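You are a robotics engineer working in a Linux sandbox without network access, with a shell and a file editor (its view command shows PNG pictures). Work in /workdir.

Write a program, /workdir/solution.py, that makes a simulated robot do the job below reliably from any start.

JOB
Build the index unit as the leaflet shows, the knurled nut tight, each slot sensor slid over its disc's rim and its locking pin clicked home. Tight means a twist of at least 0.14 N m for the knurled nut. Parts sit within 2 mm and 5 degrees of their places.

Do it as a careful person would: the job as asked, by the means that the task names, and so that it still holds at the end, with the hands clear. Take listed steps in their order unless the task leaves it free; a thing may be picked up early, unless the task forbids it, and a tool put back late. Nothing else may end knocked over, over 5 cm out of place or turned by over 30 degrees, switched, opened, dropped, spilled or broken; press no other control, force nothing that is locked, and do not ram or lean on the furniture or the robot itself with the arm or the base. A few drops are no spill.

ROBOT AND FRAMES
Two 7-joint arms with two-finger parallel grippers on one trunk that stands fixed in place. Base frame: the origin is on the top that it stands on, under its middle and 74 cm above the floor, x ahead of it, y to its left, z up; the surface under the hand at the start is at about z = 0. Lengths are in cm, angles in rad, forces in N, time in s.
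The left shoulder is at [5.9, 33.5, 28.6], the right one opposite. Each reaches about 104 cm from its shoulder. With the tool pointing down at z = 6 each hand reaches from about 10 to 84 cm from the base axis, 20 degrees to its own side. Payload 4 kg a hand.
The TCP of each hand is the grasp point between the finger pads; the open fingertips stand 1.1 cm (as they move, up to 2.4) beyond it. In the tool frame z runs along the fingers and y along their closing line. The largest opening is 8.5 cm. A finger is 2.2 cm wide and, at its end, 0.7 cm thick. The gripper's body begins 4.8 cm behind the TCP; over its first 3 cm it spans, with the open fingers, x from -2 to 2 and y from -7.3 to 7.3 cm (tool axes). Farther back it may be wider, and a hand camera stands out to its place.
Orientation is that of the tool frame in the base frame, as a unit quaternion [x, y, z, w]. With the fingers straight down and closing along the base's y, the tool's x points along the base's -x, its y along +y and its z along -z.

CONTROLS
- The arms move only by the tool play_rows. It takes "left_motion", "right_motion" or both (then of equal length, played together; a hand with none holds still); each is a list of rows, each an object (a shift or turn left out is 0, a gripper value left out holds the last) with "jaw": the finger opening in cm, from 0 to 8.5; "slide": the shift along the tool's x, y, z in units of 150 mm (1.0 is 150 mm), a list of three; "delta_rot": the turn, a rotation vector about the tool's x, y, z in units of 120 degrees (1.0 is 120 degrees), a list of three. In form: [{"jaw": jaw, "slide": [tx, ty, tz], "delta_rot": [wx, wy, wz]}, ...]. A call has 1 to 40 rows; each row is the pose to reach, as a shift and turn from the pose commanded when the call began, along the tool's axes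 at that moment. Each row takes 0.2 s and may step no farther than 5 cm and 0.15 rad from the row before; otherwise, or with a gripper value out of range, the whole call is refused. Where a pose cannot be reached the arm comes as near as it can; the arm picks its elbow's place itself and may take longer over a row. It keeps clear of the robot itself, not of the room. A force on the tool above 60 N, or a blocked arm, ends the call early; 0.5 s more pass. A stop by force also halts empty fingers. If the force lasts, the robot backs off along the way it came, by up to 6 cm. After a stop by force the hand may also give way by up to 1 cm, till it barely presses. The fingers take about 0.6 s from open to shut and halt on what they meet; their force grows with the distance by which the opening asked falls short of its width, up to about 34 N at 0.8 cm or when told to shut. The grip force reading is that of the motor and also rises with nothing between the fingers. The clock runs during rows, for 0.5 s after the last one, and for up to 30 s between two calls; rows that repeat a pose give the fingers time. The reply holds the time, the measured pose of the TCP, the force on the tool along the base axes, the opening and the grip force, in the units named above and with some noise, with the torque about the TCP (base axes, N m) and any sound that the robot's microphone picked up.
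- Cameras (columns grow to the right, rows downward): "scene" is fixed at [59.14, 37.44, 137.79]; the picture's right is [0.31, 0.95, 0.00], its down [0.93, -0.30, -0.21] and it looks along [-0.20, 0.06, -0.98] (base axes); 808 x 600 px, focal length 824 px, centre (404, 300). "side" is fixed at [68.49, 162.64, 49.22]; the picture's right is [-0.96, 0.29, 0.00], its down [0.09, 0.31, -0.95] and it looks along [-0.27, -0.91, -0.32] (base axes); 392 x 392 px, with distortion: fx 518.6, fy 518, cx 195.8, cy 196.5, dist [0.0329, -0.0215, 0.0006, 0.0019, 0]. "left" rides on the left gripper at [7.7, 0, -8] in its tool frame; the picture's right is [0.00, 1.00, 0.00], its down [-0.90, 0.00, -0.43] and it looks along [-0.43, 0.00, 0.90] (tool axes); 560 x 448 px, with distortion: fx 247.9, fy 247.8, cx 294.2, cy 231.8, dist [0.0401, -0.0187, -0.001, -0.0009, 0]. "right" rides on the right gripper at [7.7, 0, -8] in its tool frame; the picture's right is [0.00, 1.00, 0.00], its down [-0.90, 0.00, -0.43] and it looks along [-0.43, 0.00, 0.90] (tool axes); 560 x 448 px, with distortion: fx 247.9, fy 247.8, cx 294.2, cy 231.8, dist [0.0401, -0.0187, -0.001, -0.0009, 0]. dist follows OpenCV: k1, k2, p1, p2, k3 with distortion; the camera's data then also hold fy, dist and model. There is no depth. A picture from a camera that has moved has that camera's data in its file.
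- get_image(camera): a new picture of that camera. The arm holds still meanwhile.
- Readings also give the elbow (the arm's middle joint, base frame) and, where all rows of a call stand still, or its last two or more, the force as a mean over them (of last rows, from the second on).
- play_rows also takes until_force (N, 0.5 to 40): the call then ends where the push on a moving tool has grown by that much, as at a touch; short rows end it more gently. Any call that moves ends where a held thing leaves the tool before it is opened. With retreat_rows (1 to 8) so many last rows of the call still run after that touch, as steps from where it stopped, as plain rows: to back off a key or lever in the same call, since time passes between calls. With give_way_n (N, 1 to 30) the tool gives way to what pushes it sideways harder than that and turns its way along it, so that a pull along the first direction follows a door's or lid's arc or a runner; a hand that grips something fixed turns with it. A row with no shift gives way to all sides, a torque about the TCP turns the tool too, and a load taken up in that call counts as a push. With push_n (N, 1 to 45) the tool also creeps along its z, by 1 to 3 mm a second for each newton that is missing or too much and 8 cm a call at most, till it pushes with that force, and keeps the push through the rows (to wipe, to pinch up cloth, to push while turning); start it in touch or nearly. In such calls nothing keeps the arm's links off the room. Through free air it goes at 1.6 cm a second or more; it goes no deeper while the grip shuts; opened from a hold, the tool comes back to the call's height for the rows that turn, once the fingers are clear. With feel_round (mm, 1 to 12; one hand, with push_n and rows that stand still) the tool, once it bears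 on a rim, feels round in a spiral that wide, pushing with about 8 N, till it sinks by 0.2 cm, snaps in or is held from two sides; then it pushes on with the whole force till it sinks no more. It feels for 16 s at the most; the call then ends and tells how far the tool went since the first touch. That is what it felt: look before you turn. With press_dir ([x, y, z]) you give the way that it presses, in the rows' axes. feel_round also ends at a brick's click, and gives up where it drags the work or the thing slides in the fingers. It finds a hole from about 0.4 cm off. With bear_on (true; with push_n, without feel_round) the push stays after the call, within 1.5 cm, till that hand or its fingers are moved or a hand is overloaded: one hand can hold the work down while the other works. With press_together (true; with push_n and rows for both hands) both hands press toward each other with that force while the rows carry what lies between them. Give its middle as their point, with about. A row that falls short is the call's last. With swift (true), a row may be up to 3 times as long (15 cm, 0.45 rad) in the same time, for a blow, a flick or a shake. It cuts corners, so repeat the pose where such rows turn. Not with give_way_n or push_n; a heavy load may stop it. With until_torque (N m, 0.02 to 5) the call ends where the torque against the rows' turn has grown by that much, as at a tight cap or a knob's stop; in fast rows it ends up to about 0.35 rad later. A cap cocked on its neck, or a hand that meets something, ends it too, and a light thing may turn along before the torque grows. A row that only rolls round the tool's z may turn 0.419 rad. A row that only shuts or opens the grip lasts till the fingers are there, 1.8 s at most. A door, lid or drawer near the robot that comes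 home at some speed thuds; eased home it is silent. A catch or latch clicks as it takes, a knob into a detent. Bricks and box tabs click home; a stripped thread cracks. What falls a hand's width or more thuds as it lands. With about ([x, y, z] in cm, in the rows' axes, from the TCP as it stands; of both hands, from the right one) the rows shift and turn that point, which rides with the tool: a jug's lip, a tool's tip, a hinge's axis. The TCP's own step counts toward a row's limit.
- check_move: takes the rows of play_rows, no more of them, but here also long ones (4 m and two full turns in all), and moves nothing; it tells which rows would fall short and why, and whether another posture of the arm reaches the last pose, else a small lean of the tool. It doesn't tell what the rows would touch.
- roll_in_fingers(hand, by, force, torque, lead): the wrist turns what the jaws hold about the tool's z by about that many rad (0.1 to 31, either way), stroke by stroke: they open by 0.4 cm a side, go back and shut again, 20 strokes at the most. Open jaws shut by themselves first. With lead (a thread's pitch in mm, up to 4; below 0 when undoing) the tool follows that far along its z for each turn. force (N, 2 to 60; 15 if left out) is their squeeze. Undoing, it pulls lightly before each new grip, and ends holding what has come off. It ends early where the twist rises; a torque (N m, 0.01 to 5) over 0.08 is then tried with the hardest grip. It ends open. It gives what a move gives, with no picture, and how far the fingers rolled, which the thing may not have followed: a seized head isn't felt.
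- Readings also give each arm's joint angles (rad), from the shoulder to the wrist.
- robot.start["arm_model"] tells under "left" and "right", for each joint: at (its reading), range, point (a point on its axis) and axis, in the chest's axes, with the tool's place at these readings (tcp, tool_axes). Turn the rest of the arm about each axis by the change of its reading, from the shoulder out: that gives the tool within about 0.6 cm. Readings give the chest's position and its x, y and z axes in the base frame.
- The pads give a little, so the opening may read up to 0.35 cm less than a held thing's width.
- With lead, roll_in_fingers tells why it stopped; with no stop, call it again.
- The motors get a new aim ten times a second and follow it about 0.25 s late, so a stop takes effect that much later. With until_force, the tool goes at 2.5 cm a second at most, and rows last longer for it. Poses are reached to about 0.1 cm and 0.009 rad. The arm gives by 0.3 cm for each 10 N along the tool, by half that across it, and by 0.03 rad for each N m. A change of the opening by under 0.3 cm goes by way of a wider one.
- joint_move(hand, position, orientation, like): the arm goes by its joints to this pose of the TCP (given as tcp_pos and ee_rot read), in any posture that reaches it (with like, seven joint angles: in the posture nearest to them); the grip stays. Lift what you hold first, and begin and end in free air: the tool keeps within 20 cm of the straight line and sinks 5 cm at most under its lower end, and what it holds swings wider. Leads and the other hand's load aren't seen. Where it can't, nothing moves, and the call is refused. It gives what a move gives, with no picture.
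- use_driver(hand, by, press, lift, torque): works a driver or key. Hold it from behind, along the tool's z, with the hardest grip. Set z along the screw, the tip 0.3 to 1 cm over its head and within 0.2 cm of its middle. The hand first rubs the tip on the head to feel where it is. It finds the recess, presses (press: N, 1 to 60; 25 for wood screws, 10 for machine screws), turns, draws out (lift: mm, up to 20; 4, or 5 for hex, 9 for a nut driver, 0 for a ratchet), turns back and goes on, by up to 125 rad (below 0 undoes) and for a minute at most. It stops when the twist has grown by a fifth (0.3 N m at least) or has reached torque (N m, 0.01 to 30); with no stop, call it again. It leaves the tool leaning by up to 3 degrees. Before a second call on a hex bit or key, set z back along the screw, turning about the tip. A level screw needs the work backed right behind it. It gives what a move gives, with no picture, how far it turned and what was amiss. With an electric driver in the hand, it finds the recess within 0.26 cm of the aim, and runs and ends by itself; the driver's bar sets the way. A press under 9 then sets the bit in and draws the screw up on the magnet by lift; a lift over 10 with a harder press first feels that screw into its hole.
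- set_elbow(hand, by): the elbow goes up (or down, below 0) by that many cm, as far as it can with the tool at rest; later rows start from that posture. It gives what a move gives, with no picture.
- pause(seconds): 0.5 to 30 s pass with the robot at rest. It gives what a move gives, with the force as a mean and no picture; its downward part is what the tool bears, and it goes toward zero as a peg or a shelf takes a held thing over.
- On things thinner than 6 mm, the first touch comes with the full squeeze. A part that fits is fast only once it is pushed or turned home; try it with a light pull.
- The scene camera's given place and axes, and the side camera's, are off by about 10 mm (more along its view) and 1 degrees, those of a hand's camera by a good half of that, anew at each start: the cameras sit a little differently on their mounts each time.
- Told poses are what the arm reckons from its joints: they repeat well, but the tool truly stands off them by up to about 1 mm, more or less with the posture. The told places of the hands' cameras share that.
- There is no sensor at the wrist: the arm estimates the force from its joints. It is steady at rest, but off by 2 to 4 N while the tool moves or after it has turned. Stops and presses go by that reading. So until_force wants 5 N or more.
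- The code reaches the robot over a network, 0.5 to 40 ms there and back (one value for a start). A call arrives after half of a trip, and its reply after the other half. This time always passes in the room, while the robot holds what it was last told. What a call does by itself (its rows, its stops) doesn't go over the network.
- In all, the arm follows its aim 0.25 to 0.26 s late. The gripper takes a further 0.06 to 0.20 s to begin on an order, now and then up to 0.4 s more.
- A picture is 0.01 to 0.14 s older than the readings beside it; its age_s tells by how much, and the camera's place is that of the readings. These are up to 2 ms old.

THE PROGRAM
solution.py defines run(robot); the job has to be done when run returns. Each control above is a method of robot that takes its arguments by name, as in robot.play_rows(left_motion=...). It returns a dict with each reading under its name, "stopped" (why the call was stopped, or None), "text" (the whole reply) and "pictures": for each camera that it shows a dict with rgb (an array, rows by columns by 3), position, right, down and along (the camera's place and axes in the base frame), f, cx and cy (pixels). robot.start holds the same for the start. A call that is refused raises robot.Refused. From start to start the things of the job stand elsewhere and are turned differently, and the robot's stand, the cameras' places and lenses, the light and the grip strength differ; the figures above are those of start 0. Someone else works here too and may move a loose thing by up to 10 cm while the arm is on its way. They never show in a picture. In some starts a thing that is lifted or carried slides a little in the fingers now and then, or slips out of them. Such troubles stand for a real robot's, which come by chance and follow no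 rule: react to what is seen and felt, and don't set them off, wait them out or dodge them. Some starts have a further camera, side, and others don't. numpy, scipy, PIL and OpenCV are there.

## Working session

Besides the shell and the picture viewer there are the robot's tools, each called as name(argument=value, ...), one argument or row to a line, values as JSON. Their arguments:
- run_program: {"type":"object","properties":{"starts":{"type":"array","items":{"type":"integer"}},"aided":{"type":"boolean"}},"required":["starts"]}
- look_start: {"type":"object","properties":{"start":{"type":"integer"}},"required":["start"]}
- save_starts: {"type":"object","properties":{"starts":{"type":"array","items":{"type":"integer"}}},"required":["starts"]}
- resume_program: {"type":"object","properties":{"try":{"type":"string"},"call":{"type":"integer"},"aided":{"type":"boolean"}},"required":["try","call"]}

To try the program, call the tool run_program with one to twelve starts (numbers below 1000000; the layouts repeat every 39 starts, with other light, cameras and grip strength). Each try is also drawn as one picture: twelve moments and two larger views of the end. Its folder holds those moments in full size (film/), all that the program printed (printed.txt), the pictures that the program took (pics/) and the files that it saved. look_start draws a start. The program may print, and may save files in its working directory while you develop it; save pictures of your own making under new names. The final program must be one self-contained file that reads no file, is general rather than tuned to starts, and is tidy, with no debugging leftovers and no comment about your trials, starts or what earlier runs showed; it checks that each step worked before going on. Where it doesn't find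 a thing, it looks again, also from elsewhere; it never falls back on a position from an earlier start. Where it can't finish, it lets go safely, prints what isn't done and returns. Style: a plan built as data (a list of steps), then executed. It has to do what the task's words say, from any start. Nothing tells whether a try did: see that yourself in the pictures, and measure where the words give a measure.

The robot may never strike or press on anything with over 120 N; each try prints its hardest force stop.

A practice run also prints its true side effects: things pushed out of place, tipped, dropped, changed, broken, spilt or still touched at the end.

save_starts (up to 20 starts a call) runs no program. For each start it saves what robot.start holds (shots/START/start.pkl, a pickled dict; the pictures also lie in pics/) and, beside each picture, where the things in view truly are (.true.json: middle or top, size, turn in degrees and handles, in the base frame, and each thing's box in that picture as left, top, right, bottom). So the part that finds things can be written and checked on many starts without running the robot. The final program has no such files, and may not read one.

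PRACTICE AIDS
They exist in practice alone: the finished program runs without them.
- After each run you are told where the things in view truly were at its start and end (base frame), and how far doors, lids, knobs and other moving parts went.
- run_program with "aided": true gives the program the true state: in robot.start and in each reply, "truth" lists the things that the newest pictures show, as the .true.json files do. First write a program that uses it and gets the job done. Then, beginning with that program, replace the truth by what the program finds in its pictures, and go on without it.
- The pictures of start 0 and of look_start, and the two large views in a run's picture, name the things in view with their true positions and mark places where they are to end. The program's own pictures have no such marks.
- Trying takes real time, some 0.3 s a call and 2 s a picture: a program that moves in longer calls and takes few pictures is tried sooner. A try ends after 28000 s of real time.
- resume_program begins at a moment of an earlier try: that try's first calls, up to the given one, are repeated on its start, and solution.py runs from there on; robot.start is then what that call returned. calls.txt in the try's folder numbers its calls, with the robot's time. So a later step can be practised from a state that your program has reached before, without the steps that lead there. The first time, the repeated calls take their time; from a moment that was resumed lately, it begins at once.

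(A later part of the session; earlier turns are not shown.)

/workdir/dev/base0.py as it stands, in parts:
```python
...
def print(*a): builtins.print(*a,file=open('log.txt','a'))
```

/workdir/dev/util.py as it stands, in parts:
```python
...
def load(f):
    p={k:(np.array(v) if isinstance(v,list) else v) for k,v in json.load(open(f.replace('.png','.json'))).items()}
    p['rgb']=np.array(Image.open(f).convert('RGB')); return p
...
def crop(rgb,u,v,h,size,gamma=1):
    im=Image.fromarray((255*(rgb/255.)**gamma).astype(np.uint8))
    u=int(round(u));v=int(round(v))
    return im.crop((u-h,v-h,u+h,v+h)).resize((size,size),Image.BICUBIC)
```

run_program(
  starts=[1000,1001,1002,1003,1004,1005,1006,1007],
)

```text
start 1000: the program ran to its end; ended at 1030 s after 523 calls; force stops 0; side effects: none; picture: runs/057_start1000/film.png
truly, at the start (base frame, cm): ball bearing middle [48.2, 57.3, 0.8], turned 12.0 degrees; index shaft middle [30.8, 30.8, 4.1], turned 108.0 degrees; timing pulley middle [22.9, 46.3, 0.9], turned -156.0 degrees; slotted disc middle [56.3, 50.1, 0.6], turned -100.0 degrees; spacer ring middle [30.3, 48.7, 0.5], turned -89.0 degrees; home disc middle [34.9, 58.7, 0.6], turned -112.0 degrees; short slot sensor middle [30.9, 40.8, 2.8], turned -177.0 degrees; tall slot sensor middle [38.7, 45.9, 3.9], turned -79.0 degrees; knurled nut middle [42.9, 54.0, 0.7], turned -67.0 degrees; locking pin middle [39.7, 28.7, 1.8], turned -80.0 degrees; locking pin middle [16.1, 25.2, 1.8], turned 36.0 degrees; shaft board middle [32.2, 22.3, 1.1], turned -135.0 degrees; index unit leaflet middle [57.1, 22.2, 13.3], turned -130.0 degrees
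truly, at the end (base frame, cm): ball bearing middle [43.1, 40.3, 2.5], turned -9.0 degrees; index shaft middle [43.2, 40.3, 5.9], turned -135.0 degrees; timing pulley middle [43.2, 40.3, 5.0], turned -134.0 degrees; slotted disc middle [43.1, 40.3, 6.5], turned -136.0 degrees; spacer ring middle [43.1, 40.3, 7.5], turned 13.0 degrees; home disc middle [43.1, 40.3, 8.6], turned -134.0 degrees; short slot sensor middle [39.8, 37.0, 4.0], turned -136.0 degrees; tall slot sensor middle [46.5, 43.7, 5.1], turned 46.0 degrees; knurled nut middle [43.2, 40.3, 9.9], turned 141.0 degrees; locking pin middle [47.4, 44.6, 2.2], turned 68.0 degrees; locking pin middle [38.8, 36.0, 2.2], turned -53.0 degrees; index unit leaflet middle [57.1, 22.2, 13.3], turned -130.0 degrees; shaft board middle [32.2, 22.3, 1.1], turned -135.0 degrees
The index unit is built.

start 1001: the program ran to its end; ended at 1289 s after 618 calls; force stops 0; side effects: none; picture: runs/057_start1001/film.png
truly, at the start (base frame, cm): ball bearing middle [39.8, 27.7, 0.8], turned -113.0 degrees; index shaft middle [24.5, 42.0, 4.1], turned 83.0 degrees; timing pulley middle [28.2, 55.3, 0.9], turned -11.0 degrees; slotted disc middle [52.1, 48.8, 0.6], turned -85.0 degrees; spacer ring middle [64.6, 32.7, 0.5], turned 101.0 degrees; home disc middle [34.9, 46.2, 0.6], turned 157.0 degrees; short slot sensor middle [29.0, 34.6, 2.8], turned 17.0 degrees; tall slot sensor middle [18.3, 29.2, 3.9], turned 20.0 degrees; knurled nut middle [36.7, 64.8, 0.7], turned -64.0 degrees; locking pin middle [18.6, 4.3, 1.8], turned 16.0 degrees; locking pin middle [23.9, 19.4, 1.8], turned -135.0 degrees; index unit leaflet middle [45.6, 11.5, 13.3], turned -133.0 degrees; shaft board middle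 [18.7, 14.2, 1.1], turned -149.0 degrees
truly, at the end (base frame, cm): ball bearing middle [36.1, 33.2, 2.5], turned 92.0 degrees; index shaft middle [36.0, 33.3, 5.9], turned -136.0 degrees; timing pulley middle [36.0, 33.2, 5.0], turned -136.0 degrees; slotted disc middle [36.0, 33.2, 6.5], turned -136.0 degrees; spacer ring middle [36.0, 33.2, 7.5], turned -130.0 degrees; home disc middle [36.0, 33.3, 8.6], turned -136.0 degrees; short slot sensor middle [32.7, 29.9, 4.0], turned -135.0 degrees; tall slot sensor middle [39.4, 36.6, 5.1], turned 45.0 degrees; knurled nut middle [36.0, 33.3, 9.9], turned -177.0 degrees; locking pin middle [31.7, 28.9, 2.2], turned -114.0 degrees; locking pin middle [40.3, 37.6, 2.2], turned -120.0 degrees; index unit leaflet middle [45.6, 11.5, 13.3], turned -133.0 degrees; shaft board middle [18.6, 14.1, 1.1], turned -148.0 degrees
An attempt to pin the short sensor failed: the arm was stopped on its way: stopped (left hand): the held thing left the tool; the commanded pose is now the measured one
An attempt to pin the short sensor failed: the arm was stopped on its way: stopped (left hand): the held thing left the tool; the commanded pose is now the measured one
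The index unit is built.

start 1002: the program ran to its end; ended at 1218 s after 599 calls; force stops 0; side effects: none; picture: runs/057_start1002/film.png
truly, at the start (base frame, cm): ball bearing middle [40.1, 51.1, 0.8], turned 52.0 degrees; index shaft middle [21.7, 16.6, 4.1], turned -48.0 degrees; timing pulley middle [46.0, 60.5, 0.9], turned -123.0 degrees; slotted disc middle [27.6, 45.4, 0.6], turned -59.0 degrees; spacer ring middle [40.3, 70.3, 0.5], turned -59.0 degrees; home disc middle [57.4, 45.9, 0.6], turned 135.0 degrees; short slot sensor middle [38.0, 56.9, 2.8], turned 23.0 degrees; tall slot sensor middle [46.9, 32.9, 3.9], turned -123.0 degrees; knurled nut middle [32.6, 52.9, 0.7], turned -6.0 degrees; locking pin middle [26.1, 34.6, 1.8], turned -133.0 degrees; locking pin middle [19.2, 40.6, 1.8], turned -180.0 degrees; shaft board middle [32.2, 22.3, 1.1], turned -135.0 degrees; index unit leaflet middle [59.1, 22.3, 13.3], turned -143.0 degrees
truly, at the end (base frame, cm): ball bearing middle [43.1, 40.3, 2.5], turned 74.0 degrees; index shaft middle [43.1, 40.3, 5.9], turned -135.0 degrees; timing pulley middle [43.1, 40.3, 5.0], turned -134.0 degrees; slotted disc middle [43.1, 40.3, 6.5], turned -135.0 degrees; spacer ring middle [43.1, 40.3, 7.5], turned 108.0 degrees; home disc middle [43.2, 40.3, 8.6], turned -134.0 degrees; short slot sensor middle [39.8, 37.0, 4.0], turned -135.0 degrees; tall slot sensor middle [46.5, 43.6, 5.1], turned 44.0 degrees; knurled nut middle [43.1, 40.3, 9.9], turned -50.0 degrees; locking pin middle [47.4, 44.6, 2.2], turned -88.0 degrees; locking pin middle [38.8, 36.0, 2.2], turned 20.0 degrees; index unit leaflet middle [59.1, 22.3, 13.3], turned -143.0 degrees; shaft board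 middle [32.2, 22.3, 1.1], turned -135.0 degrees
An attempt to pin the short sensor failed: the arm was stopped on its way: stopped (left hand): the held thing left the tool; the commanded pose is now the measured one
The index unit is built.

start 1003: the program ran to its end; ended at 1392 s after 622 calls; force stops 0; side effects: none; picture: runs/057_start1003/film.png
truly, at the start (base frame, cm): ball bearing middle [54.7, 59.8, 0.8], turned 40.0 degrees; index shaft middle [57.8, 55.0, 4.1], turned 169.0 degrees; timing pulley middle [48.1, 75.2, 0.9], turned 96.0 degrees; slotted disc middle [34.8, 56.9, 0.6], turned 174.0 degrees; spacer ring middle [39.8, 50.5, 0.5], turned 3.0 degrees; home disc middle [67.5, 54.1, 0.6], turned 133.0 degrees; short slot sensor middle [21.1, 42.0, 2.8], turned 148.0 degrees; tall slot sensor middle [26.8, 49.1, 3.9], turned -40.0 degrees; knurled nut middle [52.2, 70.2, 0.7], turned -65.0 degrees; locking pin middle [55.8, 43.3, 1.8], turned -90.0 degrees; locking pin middle [37.0, 43.4, 1.8], turned 5.0 degrees; shaft board middle [39.2, 29.3, 1.1], turned -135.0 degrees; index unit leaflet middle [61.5, 25.1, 13.3], turned -130.0 degrees
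truly, at the end (base frame, cm): ball bearing middle [50.2, 47.4, 2.5], turned -43.0 degrees; index shaft middle [50.2, 47.3, 5.9], turned -134.0 degrees; timing pulley middle [50.2, 47.3, 5.0], turned -134.0 degrees; slotted disc middle [50.2, 47.4, 6.5], turned -133.0 degrees; spacer ring middle [50.1, 47.3, 7.5], turned 20.0 degrees; home disc middle [50.2, 47.3, 8.6], turned -133.0 degrees; short slot sensor middle [46.9, 44.1, 4.0], turned -135.0 degrees; tall slot sensor middle [54.3, 50.9, 5.2], turned -16.0 degrees; knurled nut middle [50.2, 47.3, 9.9], turned 86.0 degrees; locking pin middle [55.8, 43.3, 1.8], turned -90.0 degrees; locking pin middle [37.0, 43.4, 1.8], turned 5.0 degrees; index unit leaflet middle [61.5, 25.1, 13.3], turned -130.0 degrees; shaft board middle [39.2, 29.3, 1.1], turned -135.0 degrees
An attempt to put the pulley on the shaft failed: the pulley is no longer there
An attempt to put the home disc on the shaft failed: the arm was stopped on its way: stopped (left hand): the held thing left the tool; the commanded pose is now the measured one
An attempt to slide the tall sensor in failed: the tall sensor slipped out
Stopped, since the tall sensor was not found. Not done: slide the tall sensor in; pin the short sensor; pin the tall sensor; check the notch; check the sensors and pins; take the hand away

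start 1004: the program ran to its end; ended at 1182 s after 623 calls; force stops 0; side effects: none; picture: runs/057_start1004/film.png
truly, at the start (base frame, cm): ball bearing middle [29.5, 56.5, 0.8], turned 120.0 degrees; index shaft middle [27.6, 48.9, 4.1], turned -118.0 degrees; timing pulley middle [18.3, 31.5, 0.9], turned 12.0 degrees; slotted disc middle [41.5, 29.2, 0.6], turned -162.0 degrees; spacer ring middle [46.8, 44.9, 0.5], turned 119.0 degrees; home disc middle [28.1, 39.4, 0.6], turned 45.0 degrees; short slot sensor middle [2.7, 23.3, 2.8], turned 124.0 degrees; tall slot sensor middle [14.9, 20.0, 3.9], turned 134.0 degrees; knurled nut middle [33.7, 42.4, 0.7], turned 16.0 degrees; locking pin middle [8.8, 19.6, 1.8], turned 172.0 degrees; locking pin middle [32.6, 1.4, 1.8], turned 91.0 degrees; index unit leaflet middle [56.6, 18.6, 13.3], turned -136.0 degrees; shaft board middle [25.1, 15.2, 1.1], turned -135.0 degrees
truly, at the end (base frame, cm): ball bearing middle [36.1, 33.3, 2.5], turned 45.0 degrees; index shaft middle [36.1, 33.2, 5.9], turned -134.0 degrees; timing pulley middle [36.1, 33.2, 5.0], turned -131.0 degrees; slotted disc middle [36.1, 33.3, 6.5], turned -134.0 degrees; spacer ring middle [36.1, 33.3, 7.5], turned 105.0 degrees; home disc middle [36.1, 33.3, 8.6], turned -134.0 degrees; short slot sensor middle [32.7, 29.9, 4.0], turned -135.0 degrees; tall slot sensor middle [39.4, 36.6, 5.1], turned 45.0 degrees; knurled nut middle [36.1, 33.2, 9.9], turned 168.0 degrees; locking pin middle [31.7, 28.9, 2.2], turned 112.0 degrees; locking pin middle [40.4, 37.6, 2.2], turned -134.0 degrees; index unit leaflet middle [56.6, 18.6, 13.3], turned -136.0 degrees; shaft board middle [25.1, 15.2, 1.1], turned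 -135.0 degrees
An attempt to set the nut on the thread failed: the arm was stopped on its way: stopped in row 6 (left hand): the held thing left the tool; the commanded pose is now the measured one
An attempt to slide the short sensor in failed: the arm was stopped on its way: stopped in row 8 (left hand): the held thing left the tool; the commanded pose is now the measured one
The index unit is built.

start 1005: the program ran to its end; ended at 1295 s after 615 calls; force stops 0; side effects: none; picture: runs/057_start1005/film.png
truly, at the start (base frame, cm): ball bearing middle [47.7, 55.3, 0.8], turned 33.0 degrees; index shaft middle [45.6, 30.3, 4.1], turned -170.0 degrees; timing pulley middle [39.5, 53.1, 0.9], turned -23.0 degrees; slotted disc middle [57.8, 54.7, 0.6], turned 65.0 degrees; spacer ring middle [42.5, 72.9, 0.5], turned 81.0 degrees; home disc middle [64.4, 49.5, 0.6], turned -48.0 degrees; short slot sensor middle [19.9, 12.7, 3.0], turned -173.0 degrees; tall slot sensor middle [33.7, 4.2, 3.9], turned -62.0 degrees; knurled nut middle [50.9, 40.8, 0.7], turned 10.0 degrees; locking pin middle [31.5, 53.9, 1.8], turned 101.0 degrees; locking pin middle [45.8, 37.1, 1.8], turned -76.0 degrees; index unit leaflet middle [55.0, 19.5, 13.3], turned -135.0 degrees; shaft board middle [32.2, 22.3, 1.1], turned -135.0 degrees
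truly, at the end (base frame, cm): ball bearing middle [43.2, 40.3, 2.5], turned -21.0 degrees; index shaft middle [43.2, 40.3, 5.9], turned -134.0 degrees; timing pulley middle [43.2, 40.3, 5.0], turned -134.0 degrees; slotted disc middle [43.2, 40.4, 6.5], turned -134.0 degrees; spacer ring middle [43.2, 40.4, 7.5], turned 83.0 degrees; home disc middle [43.2, 40.4, 8.6], turned -133.0 degrees; short slot sensor middle [39.8, 37.0, 4.0], turned -135.0 degrees; tall slot sensor middle [46.5, 43.6, 5.1], turned 45.0 degrees; knurled nut middle [43.2, 40.3, 9.9], turned -139.0 degrees; locking pin middle [38.8, 36.0, 2.2], turned 116.0 degrees; locking pin middle [47.4, 44.6, 2.2], turned 13.0 degrees; index unit leaflet middle [55.0, 19.5, 13.3], turned -135.0 degrees; shaft board middle [32.2, 22.3, 1.1], turned -135.0 degrees
An attempt to slide the tall sensor in failed: the arm was stopped on its way: stopped in row 9 (left hand): the held thing left the tool; the commanded pose is now the measured one
The index unit is built.

start 1006: the program ran to its end; ended at 1764 s after 919 calls; force stops 0; side effects: none; picture: runs/057_start1006/film.png
truly, at the start (base frame, cm): ball bearing middle [50.2, 58.6, 0.8], turned -143.0 degrees; index shaft middle [18.4, 40.4, 4.1], turned -41.0 degrees; timing pulley middle [65.1, 51.2, 0.9], turned 147.0 degrees; slotted disc middle [48.1, 67.8, 0.6], turned 4.0 degrees; spacer ring middle [55.1, 63.5, 0.5], turned -142.0 degrees; home disc middle [58.7, 71.0, 0.6], turned 22.0 degrees; short slot sensor middle [35.5, 43.8, 2.8], turned 111.0 degrees; tall slot sensor middle [39.7, 63.1, 3.9], turned -147.0 degrees; knurled nut middle [37.0, 57.2, 0.7], turned -55.0 degrees; locking pin middle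 [33.6, 18.9, 1.8], turned -35.0 degrees; locking pin middle [60.9, 46.6, 0.7], turned 43.0 degrees; index unit leaflet middle [61.2, 26.9, 13.3], turned -136.0 degrees; shaft board middle [39.2, 29.4, 1.1], turned -135.0 degrees
truly, at the end (base frame, cm): ball bearing middle [50.2, 47.4, 2.5], turned -124.0 degrees; index shaft middle [50.2, 47.4, 5.9], turned -136.0 degrees; timing pulley middle [50.2, 47.3, 5.0], turned -136.0 degrees; slotted disc middle [50.2, 47.3, 6.5], turned -135.0 degrees; spacer ring middle [50.3, 47.3, 7.5], turned 154.0 degrees; home disc middle [50.2, 47.4, 8.6], turned -135.0 degrees; short slot sensor middle [50.8, 38.4, 1.6], turned -173.0 degrees; tall slot sensor middle [53.5, 50.7, 5.1], turned 45.0 degrees; knurled nut middle [50.2, 47.4, 9.9], turned 132.0 degrees; locking pin middle [45.9, 43.1, 2.1], turned -136.0 degrees; locking pin middle [54.5, 51.7, 2.2], turned -107.0 degrees; index unit leaflet middle [61.2, 26.9, 13.3], turned -136.0 degrees; shaft board middle [39.2, 29.4, 1.1], turned -135.0 degrees
An attempt to set the nut on the thread failed: the arm was stopped on its way: stopped (left hand): the held thing left the tool; the commanded pose is now the measured one
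An attempt to pin the short sensor failed: the arm was stopped on its way: stopped (left hand): the held thing left the tool; the commanded pose is now the measured one
An attempt to pin the short sensor failed: the first pin did not go in
The index unit is built.

start 1007: the program ran to its end; ended at 1043 s after 560 calls; force stops 0; side effects: none; picture: runs/057_start1007/film.png
truly, at the start (base frame, cm): ball bearing middle [46.7, 56.5, 0.8], turned -178.0 degrees; index shaft middle [22.8, 42.0, 4.1], turned 79.0 degrees; timing pulley middle [47.9, 69.1, 0.9], turned -97.0 degrees; slotted disc middle [39.6, 48.6, 0.6], turned 64.0 degrees; spacer ring middle [54.0, 50.8, 0.5], turned -23.0 degrees; home disc middle [57.9, 44.9, 0.6], turned -48.0 degrees; short slot sensor middle [21.7, 34.4, 2.8], turned -133.0 degrees; tall slot sensor middle [33.0, 7.1, 3.9], turned -106.0 degrees; knurled nut middle [31.6, 60.8, 0.7], turned -169.0 degrees; locking pin middle [28.0, 31.5, 1.8], turned 46.0 degrees; locking pin middle [28.0, 37.4, 1.8], turned 65.0 degrees; index unit leaflet middle [57.1, 20.4, 13.3], turned -128.0 degrees; shaft board middle [32.2, 22.3, 1.1], turned -135.0 degrees
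truly, at the end (base frame, cm): ball bearing middle [43.1, 40.3, 2.5], turned 152.0 degrees; index shaft middle [43.1, 40.3, 5.9], turned -136.0 degrees; timing pulley middle [43.1, 40.3, 5.0], turned -135.0 degrees; slotted disc middle [43.1, 40.3, 6.5], turned -136.0 degrees; spacer ring middle [43.1, 40.3, 7.5], turned 118.0 degrees; home disc middle [43.2, 40.3, 8.6], turned -136.0 degrees; short slot sensor middle [39.8, 37.0, 4.0], turned -135.0 degrees; tall slot sensor middle [46.5, 43.7, 5.1], turned 45.0 degrees; knurled nut middle [43.1, 40.3, 9.9], turned 62.0 degrees; locking pin middle [47.4, 44.6, 2.2], turned 91.0 degrees; locking pin middle [38.8, 36.0, 2.2], turned -85.0 degrees; index unit leaflet middle [57.1, 20.4, 13.3], turned -128.0 degrees; shaft board middle [32.2, 22.3, 1.1], turned -135.0 degrees
The index unit is built.
```

```bash
cd /workdir; cat runs/057_start1003/pics/$(ls runs/057_start1003/pics | grep json | tail -1); echo; ls runs/057_start1003/pics | grep png | tail -48 | tr -d '_left.png' | tr '\n' ' '; echo; ls runs/057_start1006/pics | grep png | tail -100 | tr -d '_left.png' | tr '\n' ' '
cat > dev/cs.py <<'E'
import sys,glob
from PIL import Image,ImageDraw
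run,out=sys.argv[1:3]; fs=sorted(glob.glob(f'/workdir/runs/{run}/pics/*_left.png'),key=lambda f:int(f.split('/')[-1].split('_')[0]))
sel=[fs[int(a)] if a[0]=='-' else f'/workdir/runs/{run}/pics/{a}_left.png' for a in sys.argv[3:]]
c=4 if len(sel)>6 else 3 if len(sel)>4 else 2; w=1400//c; h=w*4//5
S=Image.new('RGB',(c*w,h*((len(sel)+c-1)//c)))
for i,f in enumerate(sel):
    im=Image.open(f).convert('RGB').resize((w,h),Image.LANCZOS); ImageDraw.Draw(im).text((4,4),f.split('/')[-1][:-9],fill=(255,0,255),font_size=20); S.paste(im,(i%c*w,i//c*h))
S.save(f'/workdir/pics/{out}.png')
E
python3 dev/cs.py 057_start1003 h1 -36 -35 -34 -33 -32 -31 -30 -29; python3 dev/cs.py 057_start1006 h2 -98 -94 -90 -86 -82 -78 -74 -70 -60 -40 -30 -2
```

```text
{"position": [61.99, 36.78, 23.12], "right": [-0.7834, -0.6216, -0.0014], "down": [-0.5614, 0.7067, 0.4304], "along": [-0.2666, 0.338, -0.9026], "f": 247.9, "cx": 294.2, "cy": 231.8, "fy": 247.8, "dist": [0.0401, -0.0187, -0.001, -0.0009, 0], "model": "radial", "age_s": 0.032}
539 545 556 558 560 563 574 576 578 580 583 585 587 589 592 594 596 598 601 605 609 611 613 617 622 624 626 628 630 632 634 637 640 643 645 647 649 651 653 655 658 661 663 665 668 670 674 676 
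559 561 564 566 568 570 573 579 590 594 596 599 605 616 620 622 625 636 638 640 642 647 655 659 663 667 671 675 679 683 687 691 695 699 703 708 712 716 720 724 728 732 736 740 744 748 752 756 771 773 777 779 781 783 785 787 793 801 811 813 817 819 822 830 834 838 842 846 850 854 858 862 866 870 878 887 889 893 897 902 908 915 917 921 924 930 937 941 945 953 957 960 962 964 966 969 971 973 975 977 
```

View /workdir/pics/h1.png

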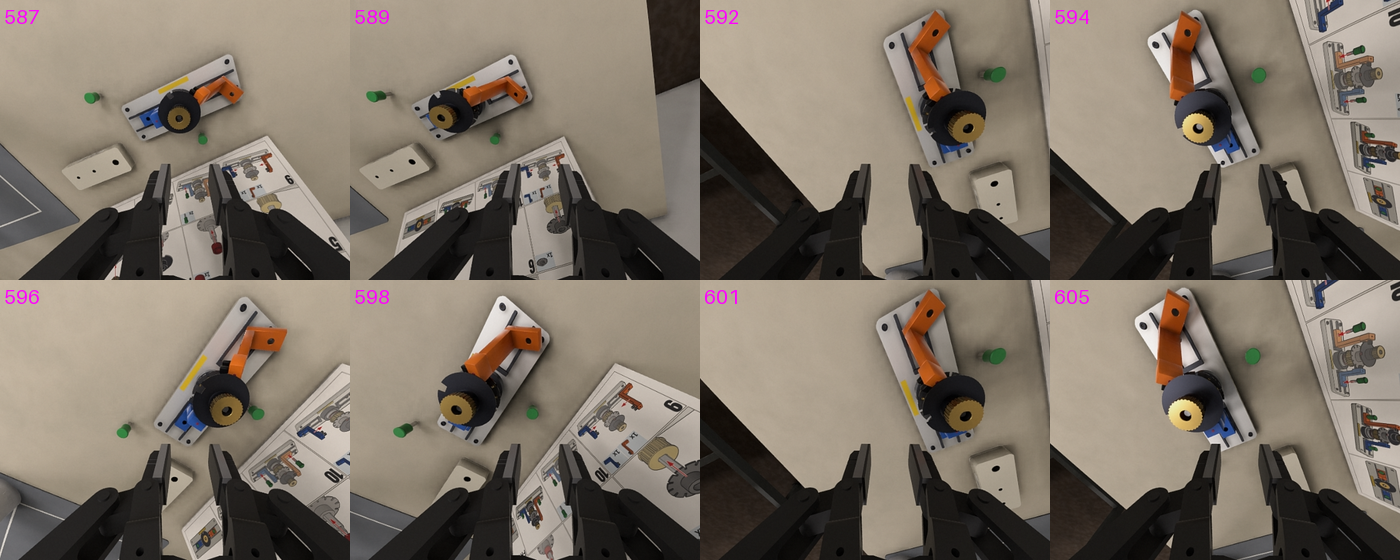

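View /workdir/pics/h2.png

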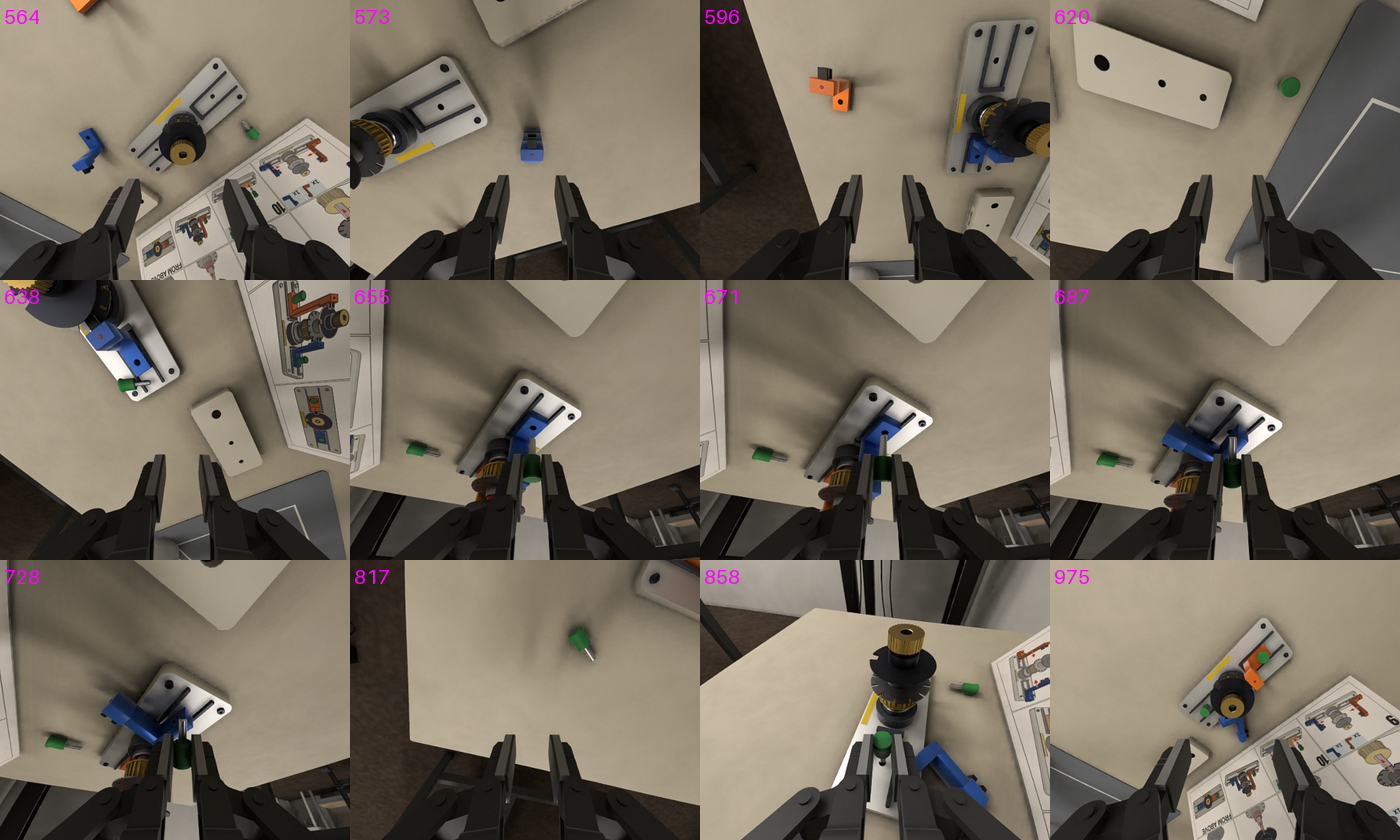

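```bash
cd /workdir && python3 - <<'E'
import json
from PIL import Image,ImageDraw
ks=[647,655,659,663,667,671,675,679,683,687,756,771]
S=Image.new('RGB',(1400,1050))
for i,k in enumerate(ks):
    f=f'runs/057_start1006/pics/{k}_left'; im=Image.open(f+'.png').convert('RGB')
    im=(im.crop((170,130,410,370)) if k<760 else im.crop((56,0,504,448))).resize((350,350),Image.LANCZOS); ImageDraw.Draw(im).text((4,4),str(k),fill=(255,0,255),font_size=20); S.paste(im,(i%4*350,i//4*350))
    j=json.load(open(f+'.json')); print(k,j['position'],j['along'],j['right'])
S.save('pics/h3.png')
E
```

```text
647 [41.04, 48.98, 18.35] [0.2173, -0.5571, -0.8015] [-0.9314, -0.364, 0.0006]
655 [43.62, 31.91, 13.45] [0.1397, 0.7071, -0.6932] [-0.9811, 0.1936, -0.0001]
659 [43.54, 31.91, 12.71] [0.1403, 0.71, -0.6901] [-0.9807, 0.1952, 0.0013]
663 [43.58, 31.85, 12.63] [0.1428, 0.7118, -0.6877] [-0.98, 0.1991, 0.0026]
667 [43.51, 31.94, 12.58] [0.1394, 0.7135, -0.6867] [-0.9807, 0.1958, 0.0044]
671 [43.5, 31.84, 12.46] [0.143, 0.7124, -0.6871] [-0.9811, 0.1937, -0.0035]
675 [43.62, 32.18, 11.88] [0.1473, 0.7213, -0.6769] [-0.981, 0.194, -0.0067]
679 [43.75, 31.87, 11.1] [0.1393, 0.7141, -0.686] [-0.9813, 0.1928, 0.0016]
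683 [43.43, 32.14, 11.41] [0.1452, 0.7129, -0.6862] [-0.9796, 0.2011, 0.0018]
687 [43.38, 31.97, 11.84] [0.14, 0.7118, -0.6883] [-0.9806, 0.1959, 0.0031]
756 [43.78, 32.26, 11.71] [0.1394, 0.6991, -0.7014] [-0.9807, 0.1955, 0.0001]
771 [43.3, 48.23, 18.71] [-0.4119, -0.1132, -0.9042] [0.258, -0.9661, 0.0034]
```

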